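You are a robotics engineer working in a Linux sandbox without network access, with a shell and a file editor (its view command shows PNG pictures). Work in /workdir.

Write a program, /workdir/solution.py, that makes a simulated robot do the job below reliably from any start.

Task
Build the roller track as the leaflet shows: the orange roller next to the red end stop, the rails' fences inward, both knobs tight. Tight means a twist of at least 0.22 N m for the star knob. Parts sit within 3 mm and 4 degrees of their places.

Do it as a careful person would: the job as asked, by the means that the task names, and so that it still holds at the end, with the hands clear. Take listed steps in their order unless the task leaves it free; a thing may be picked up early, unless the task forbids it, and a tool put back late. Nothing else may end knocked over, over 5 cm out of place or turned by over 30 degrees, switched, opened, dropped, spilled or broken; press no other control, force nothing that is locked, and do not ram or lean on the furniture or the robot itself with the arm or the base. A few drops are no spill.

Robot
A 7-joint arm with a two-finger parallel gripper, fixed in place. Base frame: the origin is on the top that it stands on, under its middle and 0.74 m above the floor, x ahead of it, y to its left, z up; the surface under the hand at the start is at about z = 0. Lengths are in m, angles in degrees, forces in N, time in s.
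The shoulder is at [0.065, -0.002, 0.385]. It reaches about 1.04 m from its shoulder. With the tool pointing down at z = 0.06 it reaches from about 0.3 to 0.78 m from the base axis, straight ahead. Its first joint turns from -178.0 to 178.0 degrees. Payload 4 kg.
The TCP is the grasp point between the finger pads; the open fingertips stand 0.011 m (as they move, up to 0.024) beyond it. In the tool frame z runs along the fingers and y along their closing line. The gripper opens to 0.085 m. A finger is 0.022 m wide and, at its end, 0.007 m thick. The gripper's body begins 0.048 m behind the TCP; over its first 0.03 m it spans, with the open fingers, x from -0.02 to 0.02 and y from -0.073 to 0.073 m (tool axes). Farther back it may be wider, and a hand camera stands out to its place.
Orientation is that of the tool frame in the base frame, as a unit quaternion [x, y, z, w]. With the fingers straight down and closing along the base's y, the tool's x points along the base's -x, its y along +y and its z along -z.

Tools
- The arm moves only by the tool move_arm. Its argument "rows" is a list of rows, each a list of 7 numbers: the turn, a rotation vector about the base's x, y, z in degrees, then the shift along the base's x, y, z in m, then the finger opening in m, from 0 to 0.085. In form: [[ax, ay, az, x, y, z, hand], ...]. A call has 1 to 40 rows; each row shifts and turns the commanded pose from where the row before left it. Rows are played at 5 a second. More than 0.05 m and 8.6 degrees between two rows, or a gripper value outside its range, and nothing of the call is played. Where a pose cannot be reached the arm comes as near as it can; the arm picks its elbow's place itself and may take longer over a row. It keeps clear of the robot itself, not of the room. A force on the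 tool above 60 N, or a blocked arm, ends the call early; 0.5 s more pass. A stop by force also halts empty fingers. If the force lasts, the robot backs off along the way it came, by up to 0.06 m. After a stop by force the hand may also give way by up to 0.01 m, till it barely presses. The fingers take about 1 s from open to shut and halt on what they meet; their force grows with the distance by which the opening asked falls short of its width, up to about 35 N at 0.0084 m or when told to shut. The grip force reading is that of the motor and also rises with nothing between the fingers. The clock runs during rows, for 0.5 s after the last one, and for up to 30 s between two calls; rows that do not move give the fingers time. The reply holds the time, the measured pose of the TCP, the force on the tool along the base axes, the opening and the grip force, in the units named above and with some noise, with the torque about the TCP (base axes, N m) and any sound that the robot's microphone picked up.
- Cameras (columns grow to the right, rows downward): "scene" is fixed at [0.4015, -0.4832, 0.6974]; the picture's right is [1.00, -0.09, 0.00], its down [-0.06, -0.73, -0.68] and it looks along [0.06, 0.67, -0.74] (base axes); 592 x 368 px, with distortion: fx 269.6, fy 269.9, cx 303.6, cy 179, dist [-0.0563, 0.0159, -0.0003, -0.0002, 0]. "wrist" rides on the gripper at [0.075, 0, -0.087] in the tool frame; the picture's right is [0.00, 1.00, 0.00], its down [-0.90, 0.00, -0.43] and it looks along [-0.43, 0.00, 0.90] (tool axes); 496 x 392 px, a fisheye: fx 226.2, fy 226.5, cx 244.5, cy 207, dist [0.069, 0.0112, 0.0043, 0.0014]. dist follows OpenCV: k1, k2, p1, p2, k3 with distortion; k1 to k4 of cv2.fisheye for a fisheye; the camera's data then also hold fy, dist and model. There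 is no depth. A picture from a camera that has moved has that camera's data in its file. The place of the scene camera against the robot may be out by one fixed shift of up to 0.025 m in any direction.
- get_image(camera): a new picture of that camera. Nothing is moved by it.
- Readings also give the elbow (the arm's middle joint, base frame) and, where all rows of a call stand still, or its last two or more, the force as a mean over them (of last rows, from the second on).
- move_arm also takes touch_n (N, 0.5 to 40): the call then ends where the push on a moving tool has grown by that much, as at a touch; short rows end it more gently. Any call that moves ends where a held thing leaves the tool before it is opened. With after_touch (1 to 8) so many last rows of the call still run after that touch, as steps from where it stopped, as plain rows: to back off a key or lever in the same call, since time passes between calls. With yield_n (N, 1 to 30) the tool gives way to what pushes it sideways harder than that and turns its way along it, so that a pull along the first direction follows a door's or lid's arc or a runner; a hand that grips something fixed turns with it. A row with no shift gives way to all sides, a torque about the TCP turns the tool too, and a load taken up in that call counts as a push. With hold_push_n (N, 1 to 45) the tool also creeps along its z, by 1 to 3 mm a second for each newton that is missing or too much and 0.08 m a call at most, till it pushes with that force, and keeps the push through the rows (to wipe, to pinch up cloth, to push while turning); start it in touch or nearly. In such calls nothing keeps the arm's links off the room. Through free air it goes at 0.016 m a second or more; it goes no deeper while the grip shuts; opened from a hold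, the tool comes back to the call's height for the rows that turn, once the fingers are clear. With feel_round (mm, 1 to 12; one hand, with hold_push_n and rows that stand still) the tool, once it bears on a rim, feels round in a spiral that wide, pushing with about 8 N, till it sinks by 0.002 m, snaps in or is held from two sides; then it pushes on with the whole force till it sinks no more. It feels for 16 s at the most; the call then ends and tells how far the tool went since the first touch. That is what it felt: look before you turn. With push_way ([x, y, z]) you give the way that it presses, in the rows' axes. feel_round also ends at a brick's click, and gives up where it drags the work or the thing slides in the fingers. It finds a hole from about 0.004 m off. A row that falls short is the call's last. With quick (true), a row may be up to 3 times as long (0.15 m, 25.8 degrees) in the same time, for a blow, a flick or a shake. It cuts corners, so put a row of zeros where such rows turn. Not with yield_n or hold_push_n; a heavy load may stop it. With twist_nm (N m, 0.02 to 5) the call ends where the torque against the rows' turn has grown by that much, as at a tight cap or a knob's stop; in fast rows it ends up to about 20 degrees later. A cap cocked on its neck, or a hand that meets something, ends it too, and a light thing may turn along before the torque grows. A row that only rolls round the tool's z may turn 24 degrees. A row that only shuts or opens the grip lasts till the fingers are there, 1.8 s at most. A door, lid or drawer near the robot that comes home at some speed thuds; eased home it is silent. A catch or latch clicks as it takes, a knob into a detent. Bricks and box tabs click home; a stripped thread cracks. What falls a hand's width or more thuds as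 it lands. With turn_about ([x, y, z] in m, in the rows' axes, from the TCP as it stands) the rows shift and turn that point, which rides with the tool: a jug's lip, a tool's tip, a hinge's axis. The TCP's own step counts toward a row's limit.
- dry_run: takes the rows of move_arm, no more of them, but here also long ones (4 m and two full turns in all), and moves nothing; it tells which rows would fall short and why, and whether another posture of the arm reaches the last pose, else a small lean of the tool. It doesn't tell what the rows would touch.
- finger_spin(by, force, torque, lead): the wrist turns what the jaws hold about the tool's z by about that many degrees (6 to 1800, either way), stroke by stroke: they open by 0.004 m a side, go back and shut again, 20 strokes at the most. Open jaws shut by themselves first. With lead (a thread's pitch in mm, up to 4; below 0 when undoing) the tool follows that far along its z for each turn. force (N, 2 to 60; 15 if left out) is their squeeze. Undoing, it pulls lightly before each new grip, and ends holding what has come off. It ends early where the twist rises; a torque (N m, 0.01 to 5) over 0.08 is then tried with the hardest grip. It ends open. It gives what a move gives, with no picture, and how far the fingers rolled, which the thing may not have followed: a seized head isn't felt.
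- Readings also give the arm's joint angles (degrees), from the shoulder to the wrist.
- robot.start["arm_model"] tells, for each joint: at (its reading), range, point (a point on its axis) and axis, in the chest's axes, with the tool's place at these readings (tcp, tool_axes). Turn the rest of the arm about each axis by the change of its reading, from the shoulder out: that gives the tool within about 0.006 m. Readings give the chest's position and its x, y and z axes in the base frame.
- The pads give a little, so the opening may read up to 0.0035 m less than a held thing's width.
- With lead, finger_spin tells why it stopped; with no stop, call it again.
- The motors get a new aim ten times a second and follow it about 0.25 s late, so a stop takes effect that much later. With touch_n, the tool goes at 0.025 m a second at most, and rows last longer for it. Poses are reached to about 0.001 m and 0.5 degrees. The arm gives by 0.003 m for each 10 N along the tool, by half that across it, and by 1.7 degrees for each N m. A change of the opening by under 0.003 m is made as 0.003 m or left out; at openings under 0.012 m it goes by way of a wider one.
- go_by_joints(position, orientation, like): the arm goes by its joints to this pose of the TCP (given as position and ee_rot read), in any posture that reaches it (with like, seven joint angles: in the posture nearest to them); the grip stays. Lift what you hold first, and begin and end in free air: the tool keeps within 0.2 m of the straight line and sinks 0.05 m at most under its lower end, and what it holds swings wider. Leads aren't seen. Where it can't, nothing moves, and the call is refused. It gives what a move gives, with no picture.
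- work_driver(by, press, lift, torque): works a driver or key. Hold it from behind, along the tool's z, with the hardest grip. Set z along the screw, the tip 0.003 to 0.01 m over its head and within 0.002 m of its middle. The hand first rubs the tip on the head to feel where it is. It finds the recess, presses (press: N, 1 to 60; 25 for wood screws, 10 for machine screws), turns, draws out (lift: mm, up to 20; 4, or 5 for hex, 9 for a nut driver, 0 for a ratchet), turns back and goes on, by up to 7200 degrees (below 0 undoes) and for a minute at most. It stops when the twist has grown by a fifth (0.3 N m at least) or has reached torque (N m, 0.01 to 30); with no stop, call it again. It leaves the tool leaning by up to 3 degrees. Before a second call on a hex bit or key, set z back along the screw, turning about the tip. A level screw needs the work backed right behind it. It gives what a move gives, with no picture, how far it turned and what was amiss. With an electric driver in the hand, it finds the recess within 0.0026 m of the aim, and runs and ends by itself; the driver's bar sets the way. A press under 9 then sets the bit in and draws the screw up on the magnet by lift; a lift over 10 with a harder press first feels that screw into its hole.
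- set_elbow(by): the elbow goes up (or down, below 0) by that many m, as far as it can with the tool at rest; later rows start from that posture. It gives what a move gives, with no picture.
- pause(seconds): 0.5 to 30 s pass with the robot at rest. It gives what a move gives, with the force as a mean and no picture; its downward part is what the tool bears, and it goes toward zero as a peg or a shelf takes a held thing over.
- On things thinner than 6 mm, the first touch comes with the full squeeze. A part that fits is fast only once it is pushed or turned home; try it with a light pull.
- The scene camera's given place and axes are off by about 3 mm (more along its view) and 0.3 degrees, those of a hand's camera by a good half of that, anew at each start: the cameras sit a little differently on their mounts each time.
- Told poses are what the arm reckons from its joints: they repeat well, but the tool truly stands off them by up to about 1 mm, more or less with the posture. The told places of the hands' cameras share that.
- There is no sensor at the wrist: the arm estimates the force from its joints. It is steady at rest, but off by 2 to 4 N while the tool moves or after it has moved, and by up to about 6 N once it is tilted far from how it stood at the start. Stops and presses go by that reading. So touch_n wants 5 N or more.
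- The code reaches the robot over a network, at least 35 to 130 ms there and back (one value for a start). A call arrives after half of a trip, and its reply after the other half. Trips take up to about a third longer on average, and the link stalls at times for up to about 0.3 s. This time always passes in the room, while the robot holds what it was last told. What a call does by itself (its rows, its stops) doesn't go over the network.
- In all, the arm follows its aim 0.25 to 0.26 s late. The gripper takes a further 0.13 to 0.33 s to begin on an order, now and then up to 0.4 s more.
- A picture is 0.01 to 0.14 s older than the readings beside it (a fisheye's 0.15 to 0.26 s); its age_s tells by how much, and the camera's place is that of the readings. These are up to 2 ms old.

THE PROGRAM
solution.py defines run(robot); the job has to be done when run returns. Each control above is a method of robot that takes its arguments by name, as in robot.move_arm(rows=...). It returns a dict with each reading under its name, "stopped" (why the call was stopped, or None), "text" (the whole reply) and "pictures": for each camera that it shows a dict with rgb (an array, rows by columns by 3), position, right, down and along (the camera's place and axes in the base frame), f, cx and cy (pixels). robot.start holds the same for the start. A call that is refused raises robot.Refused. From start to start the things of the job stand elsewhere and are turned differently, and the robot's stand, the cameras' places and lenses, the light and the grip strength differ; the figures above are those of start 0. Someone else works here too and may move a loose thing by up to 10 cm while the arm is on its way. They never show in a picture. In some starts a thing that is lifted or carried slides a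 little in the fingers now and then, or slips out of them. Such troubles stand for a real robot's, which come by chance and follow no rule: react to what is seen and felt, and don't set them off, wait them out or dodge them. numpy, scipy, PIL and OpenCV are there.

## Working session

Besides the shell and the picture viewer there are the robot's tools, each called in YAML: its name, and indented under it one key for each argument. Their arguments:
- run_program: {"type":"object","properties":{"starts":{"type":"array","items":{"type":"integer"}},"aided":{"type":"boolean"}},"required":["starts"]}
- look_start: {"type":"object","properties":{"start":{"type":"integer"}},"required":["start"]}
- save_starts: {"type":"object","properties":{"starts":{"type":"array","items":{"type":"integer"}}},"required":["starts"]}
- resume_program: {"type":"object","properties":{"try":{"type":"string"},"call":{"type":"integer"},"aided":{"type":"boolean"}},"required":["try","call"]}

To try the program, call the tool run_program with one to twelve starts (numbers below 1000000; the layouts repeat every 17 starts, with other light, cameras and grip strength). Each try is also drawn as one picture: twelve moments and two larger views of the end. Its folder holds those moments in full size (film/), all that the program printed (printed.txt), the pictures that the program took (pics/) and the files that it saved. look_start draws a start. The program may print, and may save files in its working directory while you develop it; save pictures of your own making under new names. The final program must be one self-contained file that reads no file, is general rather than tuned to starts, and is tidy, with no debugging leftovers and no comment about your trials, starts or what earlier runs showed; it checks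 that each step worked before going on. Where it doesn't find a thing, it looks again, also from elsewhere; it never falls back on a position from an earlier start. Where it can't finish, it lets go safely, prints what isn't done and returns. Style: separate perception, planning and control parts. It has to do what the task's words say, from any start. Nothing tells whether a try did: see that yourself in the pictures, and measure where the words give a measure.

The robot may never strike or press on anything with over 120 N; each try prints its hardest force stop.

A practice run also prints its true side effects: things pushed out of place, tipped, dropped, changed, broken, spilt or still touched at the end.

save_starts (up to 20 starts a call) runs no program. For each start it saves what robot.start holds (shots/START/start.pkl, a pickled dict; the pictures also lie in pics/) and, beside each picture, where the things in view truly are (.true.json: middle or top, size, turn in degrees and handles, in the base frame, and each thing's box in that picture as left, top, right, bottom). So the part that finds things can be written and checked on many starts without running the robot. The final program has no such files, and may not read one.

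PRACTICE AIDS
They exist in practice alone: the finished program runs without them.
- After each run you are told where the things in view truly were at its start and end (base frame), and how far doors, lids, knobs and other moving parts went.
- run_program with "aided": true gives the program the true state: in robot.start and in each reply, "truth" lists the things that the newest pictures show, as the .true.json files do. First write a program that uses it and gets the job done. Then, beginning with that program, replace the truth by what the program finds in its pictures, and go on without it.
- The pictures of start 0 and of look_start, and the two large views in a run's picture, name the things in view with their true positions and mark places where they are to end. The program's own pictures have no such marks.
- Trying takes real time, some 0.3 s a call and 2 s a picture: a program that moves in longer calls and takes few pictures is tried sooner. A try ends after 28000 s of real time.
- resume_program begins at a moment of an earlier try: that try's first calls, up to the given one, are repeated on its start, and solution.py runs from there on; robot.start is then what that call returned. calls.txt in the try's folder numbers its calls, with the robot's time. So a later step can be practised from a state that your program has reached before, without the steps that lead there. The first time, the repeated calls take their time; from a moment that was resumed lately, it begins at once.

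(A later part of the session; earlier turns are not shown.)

```bash
cd /workdir && cat src/3_planning.py
```

```text
# ======================================================================================
# Planning: reach, clearance, grips and routes
# ======================================================================================

SHOULDER = np.array([0.06, 0.0, 0.385])
WRIST_LENGTH = 0.3095
NEAREST, FARTHEST = 0.25, 0.712  # of the wrist from the shoulder
MOST_SWIVEL = 150
DOWN = pose(roll=180)

FLOOR = 0.004  # the hand keeps this far above the bench, so that it misses the rack too
BERTH = {"leaflet": 0.012, "stand": 0.006}
GRIP_GAP, ROUTE_GAP = 0.002, 0.02
APPROACH, LIFT = 0.10, 0.045


def upright(x=0.0, y=0.0, z=0.0, yaw=0.0, pitch=0.0, roll=0.0):
    """A tool pose with the fingers down and the camera toward yaw; pitch leans the wrist that way too."""
    return pose(x, y, z, yaw, pitch, roll) @ DOWN


def backed(tool, distance):
    return tool @ pose(z=-distance)


def raised(tool, height):
    return shifted(tool, height * UP)


def posture_of(tool):
    """The wrist's azimuth and radius about the shoulder, the TCP's height, and the hand's swivel, pitch and roll."""
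    yaw, roll, pitch = Rotation.from_matrix((tool @ DOWN)[:3, :3]).as_euler("ZXY", degrees=True)
    x, y, _ = tool[:3, 3] - WRIST_LENGTH * tool[:3, 2] - SHOULDER
    azimuth = np.degrees(np.arctan2(y, x))
    return np.array([azimuth, np.hypot(x, y), tool[2, 3], wrap(yaw - azimuth), pitch, roll])


def tool_in(posture):
    azimuth, radius, height, swivel, pitch, roll = posture
    tool = upright(yaw=azimuth + swivel, pitch=pitch, roll=roll)
    tool[:3, 3] = SHOULDER + transform(pose(yaw=azimuth), [radius, 0, 0]) + WRIST_LENGTH * tool[:3, 2]
    tool[2, 3] = height
    return tool


def in_reach(tool, give=0.0):
    wrist = tool[:3, 3] - WRIST_LENGTH * tool[:3, 2] - SHOULDER
    return np.hypot(*wrist[:2]) > NEAREST - give and np.linalg.norm(wrist) < FARTHEST + give


def strain(tool):
    """How awkward a pose is for the arm, in degrees of lean; inf where it is out of reach."""
    swivel = abs(posture_of(tool)[3])
    if not in_reach(tool) or swivel > MOST_SWIVEL:
        return np.inf
    return np.degrees(np.arccos(np.clip(-tool[2, 2], -1, 1))) + swivel / 30 + max(0, swivel - 110) / 3


@lru_cache(maxsize=64)
def hand_points(opening, spacing):
    return make_hand(opening).shell(spacing)


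def clearance(tools, points, obstacles):
    """The least room that points of the tool frame have at any of the tool poses."""
    swept = np.vstack([transform(tool, points) for tool in tools])
    return min([swept[:, 2].min() - FLOOR] + [body.distance(swept).min() - BERTH.get(body.kind, 0) for body in obstacles])


def load_points(load):
    """Points all over a held part, which is posed in the tool frame."""
    return transform(load.pose, load.shell(0.01))


def moving_points(opening, load):
    return np.vstack([hand_points(round(opening, 3), 0.015)] + ([load_points(load)] if load else []))


def way_out(tool, opening, load, obstacles):
    """Tool poses that lift a part just taken. Where something overhangs it, it is first drawn from under that."""
    low, points, options = raised(tool, 0.008), moving_points(opening, load), []
    for slide in [np.zeros(2)] + [slide for distance in np.arange(0.015, 0.13, 0.015) for slide in ring(distance, 12)]:
        drawn = [shifted(low, np.r_[share * slide, 0]) for share in np.linspace(0, 1, 6)]
        room = clearance([raised(drawn[-1], height) for height in np.arange(0.02, 0.14, 0.015)], load_points(load), obstacles)
        if not slide.any() or in_reach(drawn[-1]) and clearance(drawn, points, obstacles) > -0.002:
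            options.append((room, [low, drawn[-1], raised(drawn[-1], LIFT - 0.008)]))
            if room > 0.012:
                break
    return max(options, key=lambda option: option[0])[1]


def with_room(tool, opening, load, obstacles):
    """The tool pose, raised as far as it takes for the hand and its load to be well clear."""
    points = moving_points(opening, load)
    return next((each for each in (raised(tool, height) for height in np.arange(0, 0.08, 0.01))
                 if clearance([each], points, obstacles) > 0.008), tool)


def plan_route(start, goal, winding, opening, load, obstacles):
    """Tool poses that rise, swing round the shoulder and sink to the goal, as low as is clear; None if no way is.

    winding is the last joint's angle.
    """
    first, last, points = posture_of(start), posture_of(goal), moving_points(opening, load)
    first[3] = winding + wrap(first[3] - winding)
    count = int(np.max(np.abs(last - first) / [4, 0.03, np.inf, 7, 5, 5])) + 2
    shares = np.linspace(0, 1, count)
    detours = itertools.product(np.arange(0, 0.28, 0.03), (0, 0.04, 0.08, 0.12, -0.04))
    for rise, bulge in sorted(detours, key=lambda detour: detour[0] + 0.6 * abs(detour[1])):
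        postures = first + np.outer(shares, last - first)
        postures[:, 1] += bulge * np.sin(np.pi * shares)
        postures[:, 2] = max(first[2], last[2]) + rise
        swing = [tool_in(posture) for posture in postures]
        if all(in_reach(tool, 0.012) for tool in swing[1:]) and clearance(swing, points, obstacles) > ROUTE_GAP:
            return swing + [goal]
    return None


def pinch(point, width, depth, yaw=0.0, pitch=0.0, roll=0.0):
    """The tool pose at which the fingertips, shut on that width, stand depth beyond the point."""
    return upright(*point, yaw, pitch, roll) @ pose(z=depth - fingertip(width))


def depth_for(drop, pitch):
    """The depth at which the lowest corner of a pitched fingertip is drop below the point."""
    return (drop - 0.011 * abs(np.sin(np.radians(pitch)))) / np.cos(np.radians(pitch))


def knob_pinch(yaw, pitch):
    return pinch([0, 0, KNOB_TOP - 0.002], KNOB_WIDTH, depth_for(0.0105, pitch), yaw, pitch)


# A hold lists the tool poses, in a part's frame, that give one and the same grip on it, and what that grip costs.
Hold = namedtuple("Hold", "tools cost")
ROLLER_HOLDS = [Hold([pinch([0, 0, 0], 2 * ROLLER_RADIUS, depth, yaw, pitch, roll)
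                      for yaw in (0, 180) for roll in sorted(range(-27, 28, 3), key=abs)], cost)
                for depth, cost in ((0.010, 0), (0.006, 6), (0.003, 20)) for pitch in range(-25, 26, 5)]
RAIL_HOLDS = [Hold([pinch([along, FENCE_LINE, FENCE_TOP - 0.005], RAIL_PLATE, depth_for(0.0095, pitch), yaw, pitch)], 600 * abs(along))
              for along in (0, -0.02, 0.02) for yaw in (0, 180) for pitch in range(-24, 25, 3)]
KNOB_HOLDS = [Hold([knob_pinch(yaw, pitch) for yaw in range(0, 360, 60)], 0) for pitch in range(-12, 31, 3)]

# For each kind: its holds, the width that is gripped, the openings for taking and for letting go, and from where,
# in its seat's axes, the camera shows both the held part and the seat.
Handling = namedtuple("Handling", "holds width ready release lookout")
ROLLER_HANDLING = Handling(ROLLER_HOLDS, 2 * ROLLER_RADIUS, 0.044, 0.040, [0, 0, 0.04])
HANDLING = {
    "steel roller": ROLLER_HANDLING,
    "orange roller": ROLLER_HANDLING,
    "rail": Handling(RAIL_HOLDS, RAIL_PLATE, 0.022, 0.014, [0, -0.045, 0.05]),
    "knob": Handling(KNOB_HOLDS, KNOB_WIDTH, 0.05, 0.049, [0, 0, 0.028]),
}
FIRST_TURN = 60

# grasp is the tool's pose in the part's frame as it takes the part, put its pose in the seat's frame as it lets go,
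# and held the part's pose in the tool frame.
Transfer = namedtuple("Transfer", "cost part seat grasp put held")


def accessible(tool, widths, obstacles, gap=GRIP_GAP):
    """Whether the hand, at each of those openings, has room there, on the way in, and for lifting."""
    tools = [tool, backed(tool, 0.02), backed(tool, 0.05), backed(tool, APPROACH), raised(tool, LIFT)]
    points = np.vstack([hand_points(width, 0.006) for width in widths])
    return all(in_reach(each, 0.01 - gap) for each in tools) and all(clearance([each], points, obstacles) > gap for each in tools)


def easiest(tools, place, twists, widths, obstacles, limit):
    """The least strain below limit, with its tool pose, at which the hand gets at a place and can twist it."""
    options = [(max(strain(place @ pose(yaw=twist) @ tool) for twist in twists), index) for index, tool in enumerate(tools)]
    for cost, index in sorted(options):
        if cost < limit and all(accessible(place @ pose(yaw=twist) @ tools[index], widths, obstacles) for twist in twists):
            return cost, tools[index]
    return np.inf, None


def plan_transfer(part, seat, target, obstacles):
    """The easiest way to take the part and to put it at target, the pose of its seat; None if there is none."""
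    handling, best, limit = HANDLING[part.kind], None, np.inf
    twists = (0, -FIRST_TURN) if part.kind == "knob" else (0,)
    for hold in sorted(handling.holds, key=lambda hold: hold.cost + 100 * hold.tools[0][2, 2]):
        taking, grasp = easiest(hold.tools, part.pose, (0,), (handling.width, handling.ready), obstacles, limit - hold.cost)
        if grasp is not None:
            putting, put = easiest(hold.tools, target, twists, (handling.width, handling.release), obstacles, limit - hold.cost - taking)
            if put is not None:
                limit = hold.cost + taking + putting
                best = Transfer(limit, part, seat, grasp, put, inverse(hold.tools[0]))
    return best


def plan_next(parts, targets, obstacles):
    """The transfer to make first; targets gives the poses of the free seats that parts of one kind are to fill."""
    def plan(part, seat):
        return plan_transfer(part, seat, targets[seat], [body for body in obstacles if body is not part])

    seats = list(targets)
    if len(seats) == len(parts) == 2:
        pairings = [[plan(part, seat) for part, seat in zip(order, seats)] for order in (parts, parts[::-1])]
        plans = min(pairings, key=lambda plans: sum(each.cost if each else 1e3 for each in plans))
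    else:
        nearest_first = sorted(parts, key=lambda part: np.linalg.norm(part.position - targets[seats[0]][:3, 3]))
        plans = (plan(part, seat) for seat in seats for part in nearest_first)
    return next(filter(None, plans), None)


Strokes = namedtuple("Strokes", "pitch start end")


def outward(point):
    return np.degrees(np.arctan2(point[1] - SHOULDER[1], point[0] - SHOULDER[0]))


def plan_strokes(centre, obstacles):
    """The hand's pitch, and the yaws between which it turns a knob that is to end at centre; None if it can't."""
    points = np.vstack([hand_points(width, 0.006) for width in (KNOB_WIDTH, HANDLING["knob"].release)])
    yaws, options = outward(centre) + np.arange(120, -121, -10), []
    for pitch in (0, 8, 14, 18, 21, 25, 29):
        tools = [pose(*centre) @ knob_pinch(yaw, pitch) for yaw in yaws]
        runs, count = ndimage.label([in_reach(tool, 0.003) and clearance([tool], points, obstacles) > GRIP_GAP for tool in tools])
        for run in (yaws[runs == label] for label in range(1, count + 1)):
            span = (run[0] - run[-1]) // 60 * 60
            if span:
                options.append((span - 8 * pitch, Strokes(pitch, run.mean() + span / 2, run.mean() - span / 2)))
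        if options and options[-1][1].start - options[-1][1].end > 200:
            break
    return max(options)[1] if options else None
```

```bash
cd /workdir && cat src/4_control.py
```

```text
# ======================================================================================
# Control: the arm with its fingers and its camera, and the moves that seat the parts
# ======================================================================================

class Setback(Exception):
    """Something did not go as planned; the step may be tried again."""


def told_pose(state):
    result = pose(*state["position"])
    result[:3, :3] = Rotation.from_quat(state["ee_rot"]).as_matrix()
    return result


def leg(start, end):
    """The turn (a rotation vector) and the shift from one pose to another, in the base's axes."""
    return np.r_[Rotation.from_matrix(end[:3, :3] @ start[:3, :3].T).as_rotvec(degrees=True), end[:3, 3] - start[:3, 3]]


class Arm:
    """Moves the tool through poses and keeps track of what it holds."""

    ROW_SHIFT, ROW_TURN, QUICK_TURN, CALL_ROWS = 0.045, 8.4, 16.5, 40
    TOUCH = {"touch_n": 7.0}
    PRESS = {"hold_push_n": 7.0, "push_way": [0.0, 0.0, -1.0]}

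    def __init__(self, robot):
        self.robot, self.state = robot, robot.start
        self.mount, self.bias = None, np.eye(4)
        self.aim, self.asked = self.tool, WIDE_OPEN  # the pose and the opening that the arm was last told
        self.load = None  # the held part, posed in the tool frame

    @property
    def tool(self):
        return told_pose(self.state) @ self.bias

    @property
    def opening(self):
        return self.state["grip_width"]

    @property
    def carried(self):
        return self.load.at(self.tool @ self.load.pose)

    def call(self, name, **arguments):
        try:
            return getattr(self.robot, name)(**arguments)
        except self.robot.Refused as refusal:
            raise Setback(f"{name} was refused: {refusal}") from refusal

    def play(self, path, **guards):
        """Goes through the tool poses, and tells whether it was stopped early."""
        rows, longest_turn = [], self.QUICK_TURN if guards.get("quick") else self.ROW_TURN
        for step in map(leg, [self.aim] + path[:-1], path):
            count = int(max(np.linalg.norm(step[:3]) / longest_turn, np.linalg.norm(step[3:]) / self.ROW_SHIFT)) + 1
            rows += [(step / count).tolist() + [self.asked]] * count
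        for first in range(0, len(rows), self.CALL_ROWS):
            self.state = self.call("move_arm", rows=rows[first:first + self.CALL_ROWS], **guards)
            if self.state["stopped"]:
                break
        stopped = bool(self.state["stopped"])
        self.aim = self.tool if stopped or "hold_push_n" in guards else path[-1]
        self.check_load()
        return stopped

    def check_load(self):
        if self.load and self.opening < 0.6 * HANDLING[self.load.kind].width:
            kind, self.load = self.load.kind, None
            raise Setback(f"the {kind} slipped out of the fingers")

    def rest(self, seconds=0.5):
        self.state = self.call("pause", seconds=seconds)
        self.check_load()

    def follow(self, path, **guards):
        """Goes through tool poses that lie in free air."""
        stopped, self.aim = self.play(path, **guards), self.tool
        if stopped:
            self.rest(1.0)
        if stopped or np.linalg.norm(self.tool[:3, 3] - path[-1][:3, 3]) > 0.012:
            raise Setback("the arm was held up on its way")

    def travel(self, goal, obstacles):
        route = plan_route(self.tool, goal, self.state["joint angles"][6], max(self.opening, self.asked), self.load, obstacles)
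        if route is None:
            raise Setback("no clear way was found")
        self.follow(route)

    def feel_to(self, goal):
        """Goes slowly toward the goal till it touches something, and tells how far short of it the tool is."""
        self.play([goal], **self.TOUCH)
        return np.linalg.norm(self.tool[:3, 3] - goal[:3, 3])

    def set_opening(self, opening):
        self.load, self.asked = None, opening
        self.play([self.aim])

    def shoot(self):
        """A picture of the hand's camera, taken at rest, and the tool's pose as told beside it."""
        self.rest()
        return self.call("get_image", camera="wrist")["pictures"]["wrist"], told_pose(self.state)

    def look(self):
        picture, told = self.shoot()
        view = View(picture, self.opening, self.mount)
        self.bias, self.aim = inverse(told) @ view.tool, view.tool
        return view


def above(arm, goal):
    return arm.tool[2, 3] - goal[2, 3]


def lay_roller(arm, goal, _):
    """Lowers the axles into their slots, and tells whether they got there."""
    arm.follow([raised(goal, 0.018)])
    arm.feel_to(raised(goal, -0.001))
    return above(arm, goal) < 0.0045


def lay_rail(arm, goal, doubt):
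    """Lowers the rail over its stud, felt for within doubt mm, and onto its pins, and tells whether it lies on the beam."""
    arm.follow([raised(goal, 0.042), raised(goal, 0.032)])
    arm.follow([raised(goal, 0.021)])
    arm.feel_to(raised(goal, -0.001))
    if above(arm, goal) > 0.010:
        arm.play([arm.aim] * 3, feel_round=doubt, **arm.PRESS)
    if 0.002 < above(arm, goal) < 0.010:
        stud = arm.carried.position
        arm.play([turned(arm.aim, stud, angle) for angle in (0, 0.8, 1.6, 0.8, 0, -0.8, -1.6, -0.8, 0)], **arm.PRESS)
    return above(arm, goal) < 0.0038


def start_knob(arm, goal, doubt):
    """Lowers the knob over its stud, felt for within doubt mm, and starts the thread, and tells whether it went on."""
    arm.follow([raised(goal, 0.019)])
    arm.feel_to(raised(goal, THREAD_LENGTH - 0.001))
    if above(arm, goal) > THREAD_LENGTH + 0.002:
        arm.play([arm.aim] * 3, feel_round=doubt, **arm.PRESS)
    if above(arm, goal) > THREAD_LENGTH + 0.002:
        return False
    arm.play([turned(arm.aim, arm.carried.position, angle) for angle in np.linspace(0, -FIRST_TURN, 9)], **arm.PRESS)
    return above(arm, goal) > 0.002


class Screwer:
    """Turns a knob down its stud stroke by stroke, and keeps track of the knob's axis, height and turn."""

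    # Readings of the twist hold up to 0.3 N m of the wrist's own friction.
    ALERT_TWIST, PRISING_TWIST, TIGHT_TWIST = 0.6, 0.4, 0.85
    NUDGE, LAST_STRETCH = 5.0, 90.0

    def __init__(self, arm, strokes, knob, bottom):
        self.arm, self.strokes, self.bottom = arm, strokes, bottom
        self.centre, self.yaw = knob.position.copy(), heading(knob.pose)
        self.yaw += self.way_back()
        self.to_go = (self.centre[2] - bottom) / THREAD_PITCH * 360
        self.twists = []

    def way_back(self):
        """The widest turn back after which the fingers meet the knob's flats again."""
        return (self.strokes.start + 8 - self.yaw) // 60 * 60

    def tool_at(self, yaw):
        return pose(*self.centre) @ knob_pinch(yaw, self.strokes.pitch)

    def arc(self, end):
        return [self.tool_at(yaw) for yaw in np.linspace(self.yaw, end, int(abs(end - self.yaw) / 16) + 2)[1:]]

    def recentre(self):
        """The shut fingers draw the hand onto the knob's axis along their closing line."""
        closing = self.arm.tool[:2, 1]
        self.centre[:2] += closing * (closing @ (self.arm.tool - self.tool_at(self.yaw))[:2, 3])

    def turn(self, end, **guards):
        """Turns the gripped knob to that yaw, and tells whether it got there."""
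        stopped = self.arm.play(self.arc(end), **guards)
        middle = (self.yaw + end) / 2
        reached = middle + wrap(heading(self.arm.tool @ DOWN) - middle) if stopped else end
        self.to_go -= self.yaw - reached
        self.centre[2], self.yaw = self.bottom + max(0, self.to_go) * THREAD_PITCH / 360, reached
        return not stopped

    def resists(self):
        """Turns on by a few small steps, and tells whether the knob resists as a tight one does.

        Its lobes prise the fingers apart only at about 0.4 N m; a strong grip gives way later still.
        """
        for _ in range(4):
            if self.yaw > self.strokes.end - self.NUDGE:
                self.turn(self.yaw - self.NUDGE)
                self.twists.append(self.arm.state["ft_torque"][2])
                prised = self.arm.opening > KNOB_WIDTH + 0.0009
                if prised and np.mean(self.twists[-2:]) > self.PRISING_TWIST or np.mean(self.twists[-3:]) > self.TIGHT_TWIST:
                    return True
        return False

    def stroke(self):
        """Grips the knob and turns it as far as the arm can, and tells whether it got tight on the way."""
        self.arm.set_opening(0.0)
        if not KNOB_WIDTH - 0.003 < self.arm.opening < KNOB_WIDTH + 0.006:
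            raise Setback("the fingers did not shut on the knob")
        self.recentre()
        self.twists = [0.0]
        while self.yaw > self.strokes.end + 1:
            free_to = max(self.strokes.end, self.yaw - self.to_go + self.LAST_STRETCH)
            ran_freely = free_to < self.yaw - 1 and self.turn(free_to, quick=True, twist_nm=self.ALERT_TWIST)
            if not ran_freely and self.resists():
                return True
        self.recentre()
        return False

    def tighten(self):
        if self.arm.feel_to(self.tool_at(self.yaw)) > 0.003:
            raise Setback("the fingers met something on their way to the knob")
        while not self.stroke():
            if self.to_go < -540:
                raise Setback("the knob does not get tight")
            self.arm.set_opening(HANDLING["knob"].release)
            start = self.yaw + self.way_back()
            self.arm.follow(self.arc(start), quick=True)
            self.yaw = start
        if self.to_go > 540:
            raise Setback("the knob resists before it is down on its rail")
```

```bash
cd /workdir && cat src/5_job.py
```

```text
# ======================================================================================
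# The job: what stands where, and the leaflet's steps
# ======================================================================================

Seat = namedtuple("Seat", "kind name x y z yaw")
SIDES = ((-1, "right"), (1, "left"))
SEATS = ([Seat("steel roller", f"steel roller {number + 1}", x, 0, AXLE_HEIGHT, 90) for number, x in enumerate(SLOTS[:-1])]
         + [Seat("orange roller", "orange roller", SLOTS[-1], 0, AXLE_HEIGHT, 90)]
         + [Seat("rail", side + " rail", 0, sign * STUD_LINE, BEAM_TOP, 90 - 90 * sign) for sign, side in SIDES]
         + [Seat("knob", side + " knob", 0, sign * STUD_LINE, BEAM_TOP + RAIL_PLATE, 0) for sign, side in SIDES])

# The wrist's azimuths and radius for each round of looking over the bench; a later round is for what is still missing.
SURVEYS = (((75, 35, -5, -45, -85), 0.30), ((-65, -25, 15, 55, 95), 0.42), ((125, 60, 0, -60, -115), 0.34))
SURVEY_HEIGHT, SURVEY_PITCH = 0.32, -15


class Bench:
    """What is known to stand where."""

    def __init__(self):
        self.frame, self.leaflet = None, None
        self.loose = []
        self.fitted = {}  # for each filled seat, its part's pose in the frame's axes
        self.stale = True  # whether things may have moved since the bench was last looked over

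    def seated(self, seat):
        return MODELS[seat.kind].at(self.frame.pose @ self.fitted[seat])

    def record(self, seat, place):
        self.fitted[seat] = inverse(self.frame.pose) @ place

    def track(self):
        return make_track([MODELS[seat.kind].at(place) for seat, place in self.fitted.items()])

    def surroundings(self):
        return [STAND] + ([self.leaflet] if self.leaflet else []) + self.loose

    def bodies(self, but=None):
        track = [self.frame] + [self.seated(seat) for seat in self.fitted if seat != but] if self.frame else []
        return [body for body in self.surroundings() + track if body is not but]

    def free_seats(self, kind):
        return [seat for seat in SEATS if seat.kind == kind and seat not in self.fitted]

    def parts(self, kind):
        return [part for part in self.loose if part.kind == kind]

    def lacks(self, kind):
        return len(self.free_seats(kind)) - len(self.parts(kind))

    def target(self, seat):
        """Where the seat's part is to be. A knob is set on so that its first turn passes the arm's outward direction."""
        place = self.frame.pose @ pose(seat.x, seat.y, seat.z, seat.yaw)
        return pose(*place[:3, 3], outward(place[:3, 3]) + FIRST_TURN / 2) if seat.kind == "knob" else place

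    def take_stock(self, views):
        """Finds the frame, the leaflet and the loose parts anew."""
        mosaic, self.loose = Mosaic(views), []
        found = search(mosaic, self.track(), 1, [STAND])
        if found:
            self.frame = FRAME.at(levelled(found[0].pose))
        elif self.frame and not self.locate_frame(clearest(views, self.frame, [])):
            self.frame = None
        self.leaflet = next(iter(search(mosaic, LEAFLET, 1, self.bodies(but=self.leaflet))), self.leaflet)
        for kind in ("orange roller", "rail", "knob", "steel roller"):
            if self.lacks(kind):
                self.loose += search(mosaic, MODELS[kind], self.lacks(kind), self.bodies())

    def locate_frame(self, view, others=()):
        """Fits the frame, with what is on it, to the view, and tells whether it was seen."""
        guess = self.track().at(raised(self.frame.pose, -self.frame.position[2]))
        found = fit(guess, [view], self.surroundings() + list(others), LOOKS["frame"].settled)
        if found.support > TRACKED_SUPPORT:
            self.frame = FRAME.at(levelled(found.body.pose))
        return found.support > TRACKED_SUPPORT

    def confirm(self, part, view):
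        """The loose part as the view shows it."""
        self.loose.remove(part)
        found = refit(part, view, self.bodies(), reach=14)
        if found.support < LOOKS[part.kind].least:
            raise Setback(f"the {part.kind} is not where it was seen")
        self.loose.append(found.body)
        return found.body

    def inspect(self, seat, place, view):
        """Whether the view shows a part at about that place, sitting in the seat."""
        part = MODELS[seat.kind].at(place)
        self.locate_frame(view, [part])
        found = fit(part, [view], self.bodies(), LOOKS[seat.kind].settled)
        ends = np.outer([-0.8, 0.8], [part.bounds.half[0], 0, 0])
        miss = transform(found.body.pose, ends) - transform(self.target(seat), ends)
        return found.support > 0.4 and np.abs(miss[:, :2]).max() < 0.004 and miss[:, 2].max() < 0.005


class Job:
    """Carries out the leaflet's steps, and checks each before going on."""

    TRIES = 6

    def __init__(self, robot):
        self.arm, self.bench = Arm(robot), Bench()
        self.origin = None  # the tool pose from which the held part was lifted
        self.tight = set()

    def survey(self, kind):
        """Looks over the bench, from ever more places, till the frame, the leaflet and all of that kind are found."""
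        arm, bench, shots = self.arm, self.bench, []
        arm.asked = WIDE_OPEN
        for azimuths, radius in SURVEYS:
            here = posture_of(arm.tool)[0]
            for azimuth in azimuths[::1 if abs(azimuths[0] - here) < abs(azimuths[-1] - here) else -1]:
                arm.travel(tool_in([azimuth, radius, SURVEY_HEIGHT, 0, SURVEY_PITCH, 0]), bench.bodies())
                shots.append(arm.shoot())
            arm.mount = arm.mount or calibrate(shots)
            bench.take_stock([View(picture, WIDE_OPEN, arm.mount) for picture, _ in shots])
            if bench.frame and bench.leaflet and not bench.lacks(kind):
                break
        if not bench.frame:
            raise Setback("the frame was not found")
        bench.stale = False

    def approach(self, kind):
        """Goes over the part that is to be fitted next, and returns a transfer that suits it as it is seen from there."""
        arm, bench, handling = self.arm, self.bench, HANDLING[kind]
        if not bench.parts(kind):
            raise Setback(f"no {kind} was found")
        for _ in range(3):
            transfer = plan_next(bench.parts(kind), {seat: bench.target(seat) for seat in bench.free_seats(kind)}, bench.bodies())
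            if transfer is None:
                break
            arm.asked = handling.ready
            arm.travel(backed(transfer.part.pose @ transfer.grasp, APPROACH), bench.bodies())
            part = bench.confirm(transfer.part, arm.look())
            if accessible(part.pose @ transfer.grasp, (handling.width, handling.ready), bench.bodies(but=part), gap=0):
                return transfer._replace(part=part)
        raise Setback(f"the hand can't get at the {kind}")

    def take(self, transfer):
        arm, bench, part = self.arm, self.bench, transfer.part
        width = HANDLING[part.kind].width
        arm.follow([backed(part.pose @ transfer.grasp, 0.035)])
        part = bench.confirm(part, arm.look())
        if arm.feel_to(part.pose @ transfer.grasp) > 0.003:
            raise Setback(f"the fingers met something on their way to the {part.kind}")
        arm.set_opening(0.0)
        if abs(arm.opening - width) > min(0.003, width / 2):
            raise Setback(f"the fingers did not shut on the {part.kind}")
        bench.loose.remove(part)
        # The pads centre and square the part; the rest of the tool's miss stays in the grip.
        miss = offset(transfer.held, inverse(arm.tool) @ part.pose @ transfer.grasp @ transfer.held)
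        arm.load = part.at(nudged(transfer.held, miss * [1, 0, 1, 0, 1, 0]))
        lift = way_out(arm.tool, arm.opening, arm.load, bench.bodies())
        self.origin = raised(lift[-1], -LIFT)
        arm.follow(lift)

    def aim(self, transfer):
        """Sees how the part sits in the fingers and where its seat is, and returns the tool pose that joins them."""
        arm, bench, seat = self.arm, self.bench, transfer.seat

        def tool_for(place):
            return place @ transfer.put @ transfer.held @ inverse(arm.load.pose)

        lookout = tool_for(bench.target(seat) @ pose(*HANDLING[seat.kind].lookout))
        arm.travel(with_room(lookout, arm.opening, arm.load, bench.bodies()), bench.bodies())
        view = arm.look()
        found = fit_held(arm.carried, view, bench.bodies())
        if found.support < HELD_SUPPORT:
            raise Setback(f"the {seat.kind} does not sit in the fingers as it should")
        arm.load = arm.load.at(inverse(view.tool) @ found.body.pose)
        if not bench.locate_frame(view, [arm.carried]):
            raise Setback("the frame is not where it was seen")
        return tool_for(bench.target(seat))

    def put(self, transfer):
        """Lowers the held part into its seat, and returns where it then is."""
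        arm, seat = self.arm, transfer.seat
        for doubt in (3, 5, 7):
            goal = self.aim(transfer)
            if {"rail": lay_rail, "knob": start_knob}.get(seat.kind, lay_roller)(arm, goal, doubt):
                return arm.carried.pose @ inverse(transfer.put @ transfer.held)
            arm.follow([raised(goal, 0.03)])
        raise Setback(f"the {seat.name} does not go into its seat")

    def release(self, kind):
        self.arm.set_opening(HANDLING[kind].release)
        self.arm.follow([backed(self.arm.tool, 0.04)])

    def check_seated(self, seat, place):
        self.arm.asked = WIDE_OPEN
        for distance in (0.015, 0.025, 0.02):
            self.arm.follow([backed(self.arm.tool, distance)])
            if self.bench.inspect(seat, place, self.arm.look()):
                return
        raise Setback(f"the {seat.name} is not to be seen in its seat")

    def fit_next(self, kind):
        transfer = self.approach(kind)
        self.take(transfer)
        place, seat = self.put(transfer), transfer.seat
        self.release(kind)
        if kind == "knob":
            height = self.bench.target(seat)[2, 3] + THREAD_LENGTH - THREAD_PITCH * FIRST_TURN / 360
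            self.bench.record(seat, pose(*place[:2, 3], height, heading(place)))
        else:
            self.check_seated(seat, place)
            self.bench.record(seat, self.bench.target(seat))

    def tighten(self, seat):
        arm, bench = self.arm, self.bench
        home = bench.target(seat)[:3, 3]
        strokes = plan_strokes(home, bench.bodies(but=seat))
        if strokes is None:
            raise Setback(f"the hand can't turn the {seat.name}")
        screwer = Screwer(arm, strokes, bench.seated(seat), home[2])
        arm.asked = HANDLING["knob"].release
        arm.travel(backed(screwer.tool_at(screwer.yaw), 0.04), bench.bodies())
        try:
            screwer.tighten()
        finally:
            bench.record(seat, pose(*screwer.centre, screwer.yaw))
        self.tight.add(seat)
        self.release("knob")

    def let_go(self):
        """Puts a held part down where it was lifted, and draws the open hand away."""
        arm = self.arm
        with suppress(Setback):
            if arm.load:
                arm.travel(raised(self.origin, LIFT), self.bench.bodies())
        with suppress(Setback):
            if arm.load:
                arm.feel_to(raised(arm.tool, -above(arm, self.origin) - 0.002))
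        with suppress(Setback):
            if arm.asked == 0:
                arm.set_opening(min(WIDE_OPEN, arm.opening + 0.014))
            arm.play([raised(arm.tool, np.clip(0.2 - arm.tool[2, 3], 0, 0.07))])

    def undone(self):
        """The seats that still need work, in the leaflet's order."""
        return [seat for seat in SEATS if seat not in self.bench.fitted or seat.kind == "knob" and seat not in self.tight]

    def advance(self):
        """Does the next step, or looks over the bench where that has to come first."""
        bench, kind = self.bench, self.undone()[0].kind
        if bench.stale or bench.lacks(kind):
            self.survey(kind)
        started = [seat for seat in self.undone() if seat in bench.fitted]
        if started:
            self.tighten(started[0])
        elif self.undone()[0].kind == kind:
            self.fit_next(kind)

    def build(self):
        setbacks = Counter()
        while self.undone() and setbacks[len(self.undone())] < self.TRIES:
            try:
                self.advance()
            except Setback as setback:
                print("Setback:", setback)
                setbacks[len(self.undone())] += 1
                self.bench.stale = True
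                self.let_go()


def run(robot):
    job = Job(robot)
    try:
        job.build()
    finally:
        job.let_go()
        left = [seat.name + (" not tight" if seat in job.bench.fitted else " not fitted") for seat in job.undone()]
        print("Not done: " + ", ".join(left) if left else "The roller track is built.")
```

```bash
cd /workdir && cat dev/x0.py dev/x1.py dev/x2.py dev/lib.py dev/drop.py dev/trace.py dev/build.sh dev/ed.py; ls runs
```

```text
exec(open('dev/lib.py').read())
C={}
for run,kind in [('018_start%d'%i,'rail') for i in (0,5,6,8,9,15)]+[('018_start%d'%i,'knob') for i in (1,2,3,7)]+[('014_start5','knob'),('015_start111','knob')]:
    G=picviews(run); V=G[-1][:15]; b=bench_with(5 if kind=='rail' else 7); b.take_stock(V[:10])
    print(run,[len(g) for g in G],[(x.kind,x.position.round(3).tolist(),round(heading(x.pose))) for x in b.surroundings()[1:]],flush=True)
    C[run]=(kind,b.frame.pose,b.leaflet.pose,[(x.kind,x.pose) for x in b.loose])
pickle.dump(C,open('dev/strays.pkl','wb'))
exec(open('dev/lib.py').read())
C=pickle.load(open('dev/strays.pkl','rb'))
def case(run,nv=15):
    kind,F,L,loose=C[run]; b=bench_with(5 if kind=='rail' else 7); b.frame=FRAME.at(F); b.leaflet=LEAFLET.at(L); b.loose=[MODELS[k].at(P) for k,P in loose]
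    if run in('018_start0','018_start8'): b.loose=[p for p in b.loose if p.kind!='rail' or p.position[1]<0]
    return kind,b,picviews(run)[-1][:nv]
TONE={'rail':('yellow',('yellow',)),'knob':('inky',('dark','black','steel'))}
class Evidence:
    def __init__(self, views, kind, bodies):
        tone, alike = TONE[kind]; self.views, self.maps = views, []
        for view in views:
            width, height = view.size
            pixels = np.stack(np.meshgrid(np.arange(0.5, width, 2), np.arange(0.5, height, 2)), axis=-1)
            rays=view.rays(pixels.reshape(-1, 2))
            depth, material = (x.reshape(pixels.shape[:2]) for x in cast(bodies + [view.hand], view.eye, rays))
            printed = np.isfinite(cast([b for b in bodies if b.kind=='leaflet'], view.eye, rays)[0]).reshape(depth.shape)
            explained = printed | np.isin(material, [RANK[name] for name in alike + ('unknown',)])
            explained, depth = (np.kron(x, np.ones((2, 2))) for x in (ndimage.maximum_filter(explained, 3), ndimage.minimum_filter(np.minimum(depth,9), 3)))
            shown = tones(view)[tone] / 255
            self.maps.append(np.dstack([shown * (1 - explained), 1 - shown, depth]).astype(np.float32))
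    def votes(self, points):
        tally = np.zeros(points.shape[:-1] + (2,))
        for view, maps in zip(self.views, self.maps):
            pixels, inside = view.project(points); found = view.sample(maps, pixels)
            distance = np.linalg.norm(points - view.eye, axis=-1)
            tally += found[..., :2] * (inside & (distance < np.minimum(found[..., 2] + 0.01, 0.7)))[..., None]
        return tally[..., 0] / (tally[..., 0] + 2*tally[..., 1] + 0.5)
if __name__=='__main__':
  ims=[]
  for run in C:
    kind,b,V=case(run,int(sys.argv[1])); t0=time.time(); E=Evidence(V,kind,b.bodies()); t1=time.time()
    xs=np.arange(-.3,.85,.005); ys=np.arange(-.8,.8,.005); zs=np.arange(.003,.11,.005); X,Y=np.meshgrid(xs,ys,indexing='ij')
    G=np.stack([E.votes(np.dstack([X,Y,X*0+z])) for z in zs],-1); lab,n=ndimage.label(G>.7,np.ones((3,3,3))); out=[]
    for i in np.argsort(-np.bincount(lab.ravel())[1:])[:4]+1:
        P=np.argwhere(lab==i)*.005+[xs[0],ys[0],zs[0]]; out.append((len(P),(P.mean(0)*1000).round().tolist(),(np.sqrt(12*np.abs(np.linalg.eigvalsh(np.cov(P.T)+1e-12)))*1000).round().tolist() if len(P)>2 else 0))
    print(run,kind,len(V),'%.1f %.1f'%(t1-t0,time.time()-t1),out,flush=True)
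    ims.append(cv2.applyColorMap((G.max(-1)[::-1,::-1]*255).astype(np.uint8),cv2.COLORMAP_JET)[...,::-1])
  sheet('m1.png',ims,4)
exec(open('dev/x1.py').read().split("if __name__")[0])
def suspects(E, model, count):
    cell=.005; size=2*np.sort(model.bounds.half)[-1]
    xs=np.arange(-.3,.85,cell); ys=np.arange(-.8,.8,cell); zs=np.arange(.003,.11,cell); X,Y=np.meshgrid(xs,ys,indexing='ij')
    G=np.stack([E.votes(np.dstack([X,Y,X*0+z])) for z in zs],-1)
    def mean(w,h): return ndimage.uniform_filter(G,(w,w,h),mode='constant')
    if model.kind=='knob': S=mean(3,3)-(mean(15,3)*225-mean(9,3)*81)/144*1.5
    else: S=ndimage.gaussian_filter(G*(G>.6),(12,12,2),mode='constant')
    out=[]
    for _ in range(count):
        i=np.array(np.unravel_index(S.argmax(),S.shape)); out.append((i*cell+[xs[0],ys[0],zs[0]],S.max())); r=int(size/cell*.6)+3
        S[max(0,i[0]-r):i[0]+r,max(0,i[1]-r):i[1]+r]=0
    return out
def climb(E, model, centre, others, n=160):
    rng=np.random.default_rng(0); pts=np.vstack([transform(s.place,s.shell(.008)) for s in model.solids if s.material in('yellow','dark')])
    pts=pts[rng.permutation(len(pts))[:90]]; mid=model.bounds.place[:3,3]; pts=(pts-mid)*.94; half=model.bounds.half.max()
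    def score(R,t):
        P=np.einsum('nij,pj->npi',R.as_matrix(),pts)+t[:,None]
        return (E.votes(P)*(P[...,2]>-.001)).mean(1)
    R=Rotation.random(20*n,random_state=0); t=centre+rng.normal(size=(20*n,3))*[.2*half,.2*half,.008]; s=score(R,t); k=np.argsort(-s)[:n]; R,t,s=R[k],t[k],s[k]
    for sp in np.geomspace(1,.1,50):
        R2=R*Rotation.from_rotvec(rng.normal(size=(n,3))*sp*.006/np.sqrt((model.bounds.half**2).sum()-model.bounds.half**2)*(rng.random((n,1))<.7))
        t2=t+R.apply(rng.normal(size=(n,3))*sp*(.003+.05*model.bounds.half)); s2=score(R2,t2); b=s2>s
        R=Rotation.from_quat(np.where(b[:,None],R2.as_quat(),R.as_quat())); t=np.where(b[:,None],t2,t); s=np.maximum(s,s2)
    out=[]; full=model.shell(.02)
    for i in np.argsort(-s):
        P=np.eye(4); P[:3,:3]=R[i].as_matrix(); P[:3,3]=t[i]-R[i].apply(mid); body=model.at(P)
        if all(o.distance(transform(P,full)).max()>.005 for o,_ in out): out.append((body,s[i]))
    return out
def describe(b): return '%s tilt %d z-axis %s x %s'%((transform(b.pose,b.bounds.place[:3,3])*1000).round(),np.degrees(np.arccos(b.pose[2,2])),b.pose[:3,2].round(2),b.pose[:3,0].round(2))
if __name__=='__main__':
  ims=[]
  for run in [r for r in C if C[r][0]==sys.argv[2]]:
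    kind,b,V=case(run,int(sys.argv[1])); others=b.bodies(); E=Evidence(V,kind,others); model=MODELS[kind]; S=suspects(E,model,3)
    print(run,len(V),[((c*1000).round().tolist(),round(float(s),2)) for c,s in S])
    c=S[0][0]; t0=time.time(); near=sorted(range(len(V)),key=lambda i:-share_in_sight(V[i],model.at(pose(*c)),others)**2/np.linalg.norm(V[i].eye-c))[:5]
    E.views,E.maps=[V[i] for i in near],[E.maps[i] for i in near]
    H=climb(E,model,c,others); t1=time.time(); slack=[.004]*3+list(np.degrees(.004/np.sqrt((model.bounds.half**2).sum()-model.bounds.half**2)))
    F=[(fit(fit(h,E.views[:4],others,slack,5).body,E.views[:4],others,slack,3),i,s) for i,(h,s) in enumerate(H[:16])]; F.sort(key=lambda f:-f[0].support)
    print('   %d hyps %.1fs %.1fs'%(len(H),t1-t0,time.time()-t1))
    for f,i,s in F[:3]: print('    #%d v%.2f s%.2f n%d'%(i,s,f.support,f.seen),describe(f.body),flush=True)
    for v in E.views[:2]:
        sc,w=(7,26) if kind=='knob' else (2,92); uv=v.project(transform(F[0][0].body.pose,model.bounds.place[:3,3])[None])[0][0]; x,y=np.clip(uv.astype(int)-w,0,v.size-2*w)
        ims.append(draw(v,[F[0][0].body],others,sc)[y*sc:(y+2*w)*sc,x*sc:(x+2*w)*sc])
  sheet('m%d.png'%(1+(kind=='knob')),ims,4)
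import glob, pickle, json, sys, time
for _f in sorted(glob.glob('/workdir/src/[1-9]*.py')): exec(compile(open(_f).read(), _f, 'exec'))
np.set_printoptions(precision=2, suppress=True, linewidth=200)
def tool_of(r):
    T = np.eye(4); T[:3,:3] = Rotation.from_quat(r['ee_rot']).as_matrix(); T[:3,3] = r['position']; return T
M0 = np.eye(4); M0[:3,3] = .07506, 0, -.08727; M0[:3,:3] = Rotation.from_euler('ZYX', [90, 0, -25.48], degrees=True).as_matrix()
def mkview(l, r, err=np.zeros(3)):
    v = View(r['pictures']['wrist'], l['grip_width'], Mount(M0, np.asarray(err))); v.rgb = r['pictures']['wrist']['rgb']; return v
def oldlog(run, err=np.zeros(3)):
    return {n: mkview(l, r, err) for n, l, r in pickle.load(open(run + '/log.pkl', 'rb')) if 'wrist' in r['pictures']}
def shot(i, err=np.zeros(3)):
    d = pickle.load(open(f'/workdir/shots/{i}/start.pkl', 'rb')); return mkview(d, d, err)
def draw(view, bodies, others=(), sc=2, hand=False, im=None):
    if im is None: im = cv2.resize(view.rgb, None, fx=sc, fy=sc, interpolation=cv2.INTER_CUBIC)
    for b in bodies:
        p = Probes(view, b, [o for o in list(bodies) + list(others) if o is not b], 2.0)
        if not len(p.pixels): continue
        m, f = p.peaks()
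        for uv, mm, ff in zip(p.pixels, m, f):
            c = (0, 255, 0) if ff and abs(mm) < 0.8 else (255, 0, 255) if ff else (255, 0, 0)
            cv2.circle(im, tuple(np.rint(((uv + .5) * sc - .5) * 16).astype(int).tolist()), 14, c, -1, cv2.LINE_AA, 4)
    if hand:
        X, Y = np.meshgrid(np.arange(496.), np.arange(392.)); d, m = cast([view.hand], view.eye, view.rays(np.stack([X, Y], -1).reshape(-1, 2)))
        mk = cv2.resize(np.isfinite(d).reshape(392, 496).astype(np.uint8), None, fx=sc, fy=sc, interpolation=cv2.INTER_NEAREST)
        im[cv2.morphologyEx(mk, cv2.MORPH_GRADIENT, np.ones((2, 2))) > 0] = (0, 255, 255)
    return im
def sheet(name, ims, cols):
    ims = list(ims)
    while len(ims) % cols: ims.append(ims[0] * 0)
    cv2.imwrite(name, np.vstack([np.hstack(ims[r:r + cols]) for r in range(0, len(ims), cols)])[..., ::-1])
def mm(o): return np.r_[o[:3] * 1000, o[3:]]
def refine_dims(make, dims, items, free, sigma=0.002, rounds=3, bias=True):
    """items: list of (view, pose, others, slack, extra) ; jointly fits dims and per-item poses"""
    dims = dict(dims); items = [list(i) for i in items]; cur = [i[1] for i in items]
    for _ in range(rounds):
        n = len(free); N = n + 6 * len(items); A = np.zeros((N, N)); b = np.zeros(N)
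        for k, (v, T0, others, slack, extra) in enumerate(items):
            body = make(*extra, dims).at(cur[k]); p = Probes(v, body, others, 2.5)
            if len(p.index) < 5: continue
            m, f = p.peaks(); J = np.zeros((len(m), N)); J[:, n + 6 * k:n + 6 * k + 6] = p.levers
            for j, key in enumerate(free):
                d2 = dict(dims); d2[key] += 1e-6; loc = make(*extra, d2).at(cur[k]).edges(v.eye)[0]
                if len(loc) != len(body.edges(v.eye)[0]): continue
                J[:, j] = ((v.project(transform(cur[k], loc[p.index]))[0] - p.pixels) * p.across).sum(1) / 1e-6
            w = f / (1 + (m / 0.7) ** 2); A += (J.T * w) @ J; b += (J.T * w) @ m
            s = slice(n + 6 * k, n + 6 * k + 6); A[s, s] += np.diag(np.array(slack, float) ** -2); b[s] -= offset(T0, cur[k]) / np.array(slack, float) ** 2
        A[:n, :n] += np.eye(n) / sigma ** 2; A += np.eye(N) * 1e-6
        x = np.linalg.solve(A, b)
        for j, key in enumerate(free): dims[key] += x[j]
        cur = [nudged(c, x[n + 6 * k:n + 6 * k + 6]) for k, c in enumerate(cur)]
    sd = np.sqrt(np.diag(np.linalg.inv(A)))[:n]
    print(' '.join(f'{k}={dims[k]*1000:.2f}({s*1000:.2f})' for k, s in zip(free, sd)))
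    return dims, cur
def truth(i):
    T={}
    for j in range(i%17,57,17):
        for f in glob.glob(f'/workdir/shots/{j}/pics/*.true.json'):
            for t in json.load(open(f))['things']:
                k={'track frame':'frame','guide rail':'rail','star knob':'knob','brake roller':'orange roller'}.get(t['name'],t['name'])
                c=np.array(t['centre'][:2]); y=t['yaw']
                if k=='leaflet': y+=90; c=c-0.092*np.array([np.cos(np.radians(y)),np.sin(np.radians(y))])
                if 'roller' in k: y+=90
                if not any(np.hypot(*(c-o[:2]))<.01 for o in T.get(k,[])): T.setdefault(k,[]).append(np.r_[c,y])
    return T
def surveylog(run):
    L=pickle.load(open(run+'/log.pkl','rb')); m=calibrate([(r['pictures']['wrist'],tool_of(l)) for n,l,r in L]); V=[]
    for n,l,r in L: v=View(r['pictures']['wrist'],l['grip_width'],m); v.rgb=r['pictures']['wrist']['rgb']; V.append(v)
    return V,m
class Trace:
    def __init__(s, run):
        s.d = pickle.load(open(glob.glob(f'/workdir/runs/{run}*/trace.pkl')[0], 'rb')); s.fits = s.d['fits']; s.cache = {}
    def view(s, n):
        if n not in s.cache:
            p, o, m, _ = s.d['views'][n]; v = View(p, o, Mount(*m)); v.rgb = p['rgb']; s.cache[n] = v
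        return s.cache[n]
    def body(s, kind, P): return {**MODELS, 'stand': STAND, 'rack': RACK}[kind].at(P)
    def case(s, k):
        n, kind, guess, res, others, slack, reach, sup, who = s.fits[k]
        return s.view(n), s.body(kind, guess), s.body(kind, res), [s.body(*o) for o in others], slack, reach
    def pic(s, k, sc=2, body=None):
        v, g, r, o, _, _ = s.case(k); im = draw(v, [body or r], o, sc)
        cv2.putText(im, f'fit{k} {s.fits[k][1]} {s.fits[k][7]:.2f}', (5, 22), 0, .7, (255, 255, 255), 2); return im
def oldframepic(t,k,sc=2):
    v,g,r,o,_,_=t.case(k); rails=[pose(0,s*STUD_LINE,BEAM_TOP,90-90*s) for s in (-1,1)]
    return t.pic(k,sc,joined(FRAME,RAIL,rails).at(r.pose))
def full_track(nrail=2, nroll=5, knobs=0):
    S=SEATS[:nroll]+SEATS[5:5+nrail]+SEATS[7:7+knobs]
    return make_track([MODELS[s.kind].at(pose(s.x,s.y,s.z,s.yaw)) for s in S])
def picviews(run, after=8):
    """groups of survey views of a run, from its pics folder"""
    groups=[[]]
    for k,f in enumerate(sorted(glob.glob(f'/workdir/runs/{run}/pics/*_wrist.png'))):
        j=json.load(open(f[:-3]+'json'))
        if j['position'][2]>.38 and k>0: j['rgb']=cv2.imread(f)[...,::-1].copy(); groups[-1].append(j)
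        elif groups[-1]: groups.append([])
    m=calibrate([(p,camera_pose(p)@inverse(M0)) for p in groups[0][:5]]); out=[]
    for g in groups:
        V=[View(p,WIDE_OPEN,m) for p in g]
        for v,p in zip(V,g): v.rgb=p['rgb']
        if V: out.append(V)
    return out
def bench_with(n):
    b=Bench()
    for s in SEATS[:n]: b.fitted[s]=pose(s.x,s.y,s.z,s.yaw)
    return b


# ---- development only: injected drops ----
_D = {'rng': None, 'kinds': None, 'drops': 0}
_DROP_KINDS, _DROP_MAX, _DROP_STOP, _DROP_LATE = [('rail',), ('knob',)], 6, True, 0.0
_travel = Arm.travel
def _tr(self, goal, obstacles):
    if _D['rng'] is None:
        _D['rng'] = np.random.default_rng(int(self.robot.start['pictures']['wrist']['rgb'].sum())); _D['kinds'] = _DROP_KINDS[_D['rng'].integers(len(_DROP_KINDS))]
    if not (self.load and self.load.kind in _D['kinds'] and _D['drops'] < _DROP_MAX and traceback.extract_stack()[-2].name == 'aim'):
        return _travel(self, goal, obstacles)
    path = plan_route(self.tool, goal, self.state["joint angles"][6], max(self.opening, self.asked), self.load, obstacles)
    rows = []
    for step in map(leg, [self.aim] + path[:-1], path):
        count = int(max(np.linalg.norm(step[:3]) / self.ROW_TURN, np.linalg.norm(step[3:]) / self.ROW_SHIFT)) + 1
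        rows += [(step / count).tolist() + [0.0] for _ in range(count)]
    k = int(_D['rng'].integers(int(_DROP_LATE * len(rows)), len(rows))); rows = rows[:k + 4]; w = HANDLING[self.load.kind].width + 0.012
    for r in rows[k:]: r[6] = w
    rows += [[0.0] * 6 + [w]] * 3
    _D['drops'] += 1; _log('DROP', self.load.kind, k, 'of', len(path))
    for first in range(0, len(rows), 40): self.state = self.call('move_arm', rows=rows[first:first + 40])
    self.aim = self.tool; self.play([self.aim])
Arm.travel = _tr
_survey = Job.survey
def _sv(self, kind):
    _survey(self, kind)
    if _DROP_STOP and _D['drops'] and self.bench.lacks(kind):
        print('STRAY', kind, 'after', _D['drops']); self.TRIES = 0; raise Setback('stop')
Job.survey = _sv
_tighten = Job.tighten
def _tg(self, seat):
    if _DROP_STOP: self.tight.add(seat)
    else: _tighten(self, seat)
Job.tighten = _tg


# ---- development trace (not part of the final file) ----
import pickle, sys, time, traceback
_T = {'lines': [], 'views': [], 'fits': [], 'truth': [], 'n': 0, 'state': None}
np.set_printoptions(precision=2, suppress=True, linewidth=220)
def _log(*a): _T['lines'].append(' '.join(str(x) for x in a))
def _mm(o): return np.r_[o[:3] * 1000, o[3:]]
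class _Robot:
    def __init__(s, r): s.r = r; s.start = r.start; s.Refused = r.Refused
    def __getattr__(s, name):
        def call(**k):
            out = getattr(s.r, name)(**k); _T['n'] += 1
            if out.get('truth'): _T['truth'].append((_T['n'], out['truth']))
            if 'position' in out:
                _T['state'] = out; who = [f.name for f in traceback.extract_stack()[-7:-1] if f.name not in ('play', '_pl', 'call', 'advance', 'run', 'build', 'fit_next')]
                extra = [l for l in out['text'].split('\n') if l.split(':')[0] not in ('time', 'position', 'ee_rot', 'force', 'mean force', 'ft_torque', 'grip_width', 'grip_force', 'joint angles', 'elbow', 'chest position', 'chest axes', "joints allow a turn about the tool's z of")]
                p = posture_of(told_pose(out))
                _log(f"#{_T['n']} {out['time']:.1f} {'.'.join(who)} {len(k.get('rows', []))}", [x for x in k if x not in ('rows', 'seconds', 'push_way') and k[x]] or '', out['position'], 'y%.1f p%.1f r%.1f' % (wrap(p[0] + p[3]), p[4], p[5]), 'F', out['force'], 'T', out['ft_torque'], 'g', out['grip_width'], out['grip_force'], 'J', [int(j) for j in out['joint angles']], *[e.replace('the force on the tool changed by as much as was asked', 'touch').split('; the commanded')[0] for e in extra])
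            return out
        return call
_View_init = View.__init__
def _vi(self, picture, opening, mount):
    _View_init(self, picture, opening, mount); self.number = len(_T['views']); _T['views'].append((picture, opening, tuple(mount), _T['n']))
View.__init__ = _vi
_fit = fit
def fit(body, views, others, slack, reach=10):
    r = _fit(body, views, others, slack, reach); who = [f.name for f in traceback.extract_stack()[-5:-1]]
    if body.kind != 'fingers':
        _T['fits'].append((views[0].number, body.kind, body.pose, r.body.pose, [(o.kind, o.pose) for o in others], list(slack), reach, r.support, who))
        if 'search' not in who: _log(f"    fit{len(_T['fits']) - 1} v{views[0].number} {who[-2]}.{who[-1]} {body.kind} s{r.support:.2f} n{r.seen} moved", _mm(offset(body.pose, r.body.pose)), 'at', np.round(r.body.position * 1000, 1), round(heading(r.body.pose), 1))
    return r
_play = Arm.play
def _pl(self, path, **g):
    r = _play(self, path, **g)
    _T['lines'][-1] += ' miss ' + str(np.round(np.r_[leg(path[-1], self.tool)[3:] * 1000, leg(path[-1], self.tool)[:3]], 1)); return r
Arm.play = _pl
_stock = Bench.take_stock
def _ts(self, views):
    t = time.process_time(); _stock(self, views); _log('    stock %.1fs' % (time.process_time() - t), [(b.kind, *np.round(b.position, 3).tolist(), round(heading(b.pose))) for b in self.bodies()[1:]], 'lacks', {k: self.lacks(k) for k in HANDLING if self.lacks(k)})
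Bench.take_stock = _ts
_print = print
def print(*a): _log('PRINT', *a); _print(*a)
_run = run
def run(robot):
    t = time.time()
    try: _run(_Robot(robot))
    except Exception: _log(traceback.format_exc()); raise
    finally:
        _log('real time', time.time() - t, 'cpu', time.process_time())
        open('trace.txt', 'w').write('\n'.join(_T['lines']) + '\n'); pickle.dump({k: _T[k] for k in ('views', 'fits', 'truth')}, open('trace.pkl', 'wb'))
cd /workdir; if [ "$1" = final ]; then cat src/[1-5]*.py > solution.py; elif [ "$1" = drop ]; then cat src/[1-5]*.py dev/trace.py dev/drop.py > solution.py; echo "$2" >> solution.py; else cat src/[1-5]*.py dev/trace.py > solution.py; fi; python3 -m py_compile solution.py && wc -l solution.py
def sub(f,a,b):
    f='/workdir/src/'+{1:'1_models.py',2:'2_perception.py',3:'3_planning.py',4:'4_control.py',5:'5_job.py'}[f]
    s=open(f).read(); assert s.count(a)==1,(f,a,s.count(a)); open(f,'w').write(s.replace(a,b))
def between(f,a,z,b):
    f='/workdir/src/'+{1:'1_models.py',2:'2_perception.py',3:'3_planning.py',4:'4_control.py',5:'5_job.py'}[f]
    s=open(f).read(); assert s.count(a)==1,(f,a,s.count(a)); i=s.index(a); j=s.index(z,i+len(a)) if z else len(s); open(f,'w').write(s[:i]+b+s[j:])
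002_start0
003_start0
004_start0
005_start0
006_start0
009_start0
009_start1
009_start11
009_start12
009_start13
009_start14
009_start15
009_start4
009_start6
010_start18
010_start21
010_start22
010_start23
010_start25
010_start28
010_start29
010_start30
010_start31
010_start32
010_start33
010_start34
011_start0
012_start0
013_start0
013_start5
014_start0
014_start15
014_start4
014_start5
015_start103
015_start104
015_start105
015_start108
015_start109
015_start110
015_start111
015_start112
015_start113
015_start114
015_start115
015_start116
016_start208
016_start216
017_start204
017_start205
017_start206
017_start207
017_start209
017_start210
017_start211
017_start212
017_start213
017_start214
017_start215
017_start225
018_start0
018_start1
018_start10
018_start15
018_start2
018_start3
018_start4
018_start5
018_start6
018_start7
018_start8
018_start9
```

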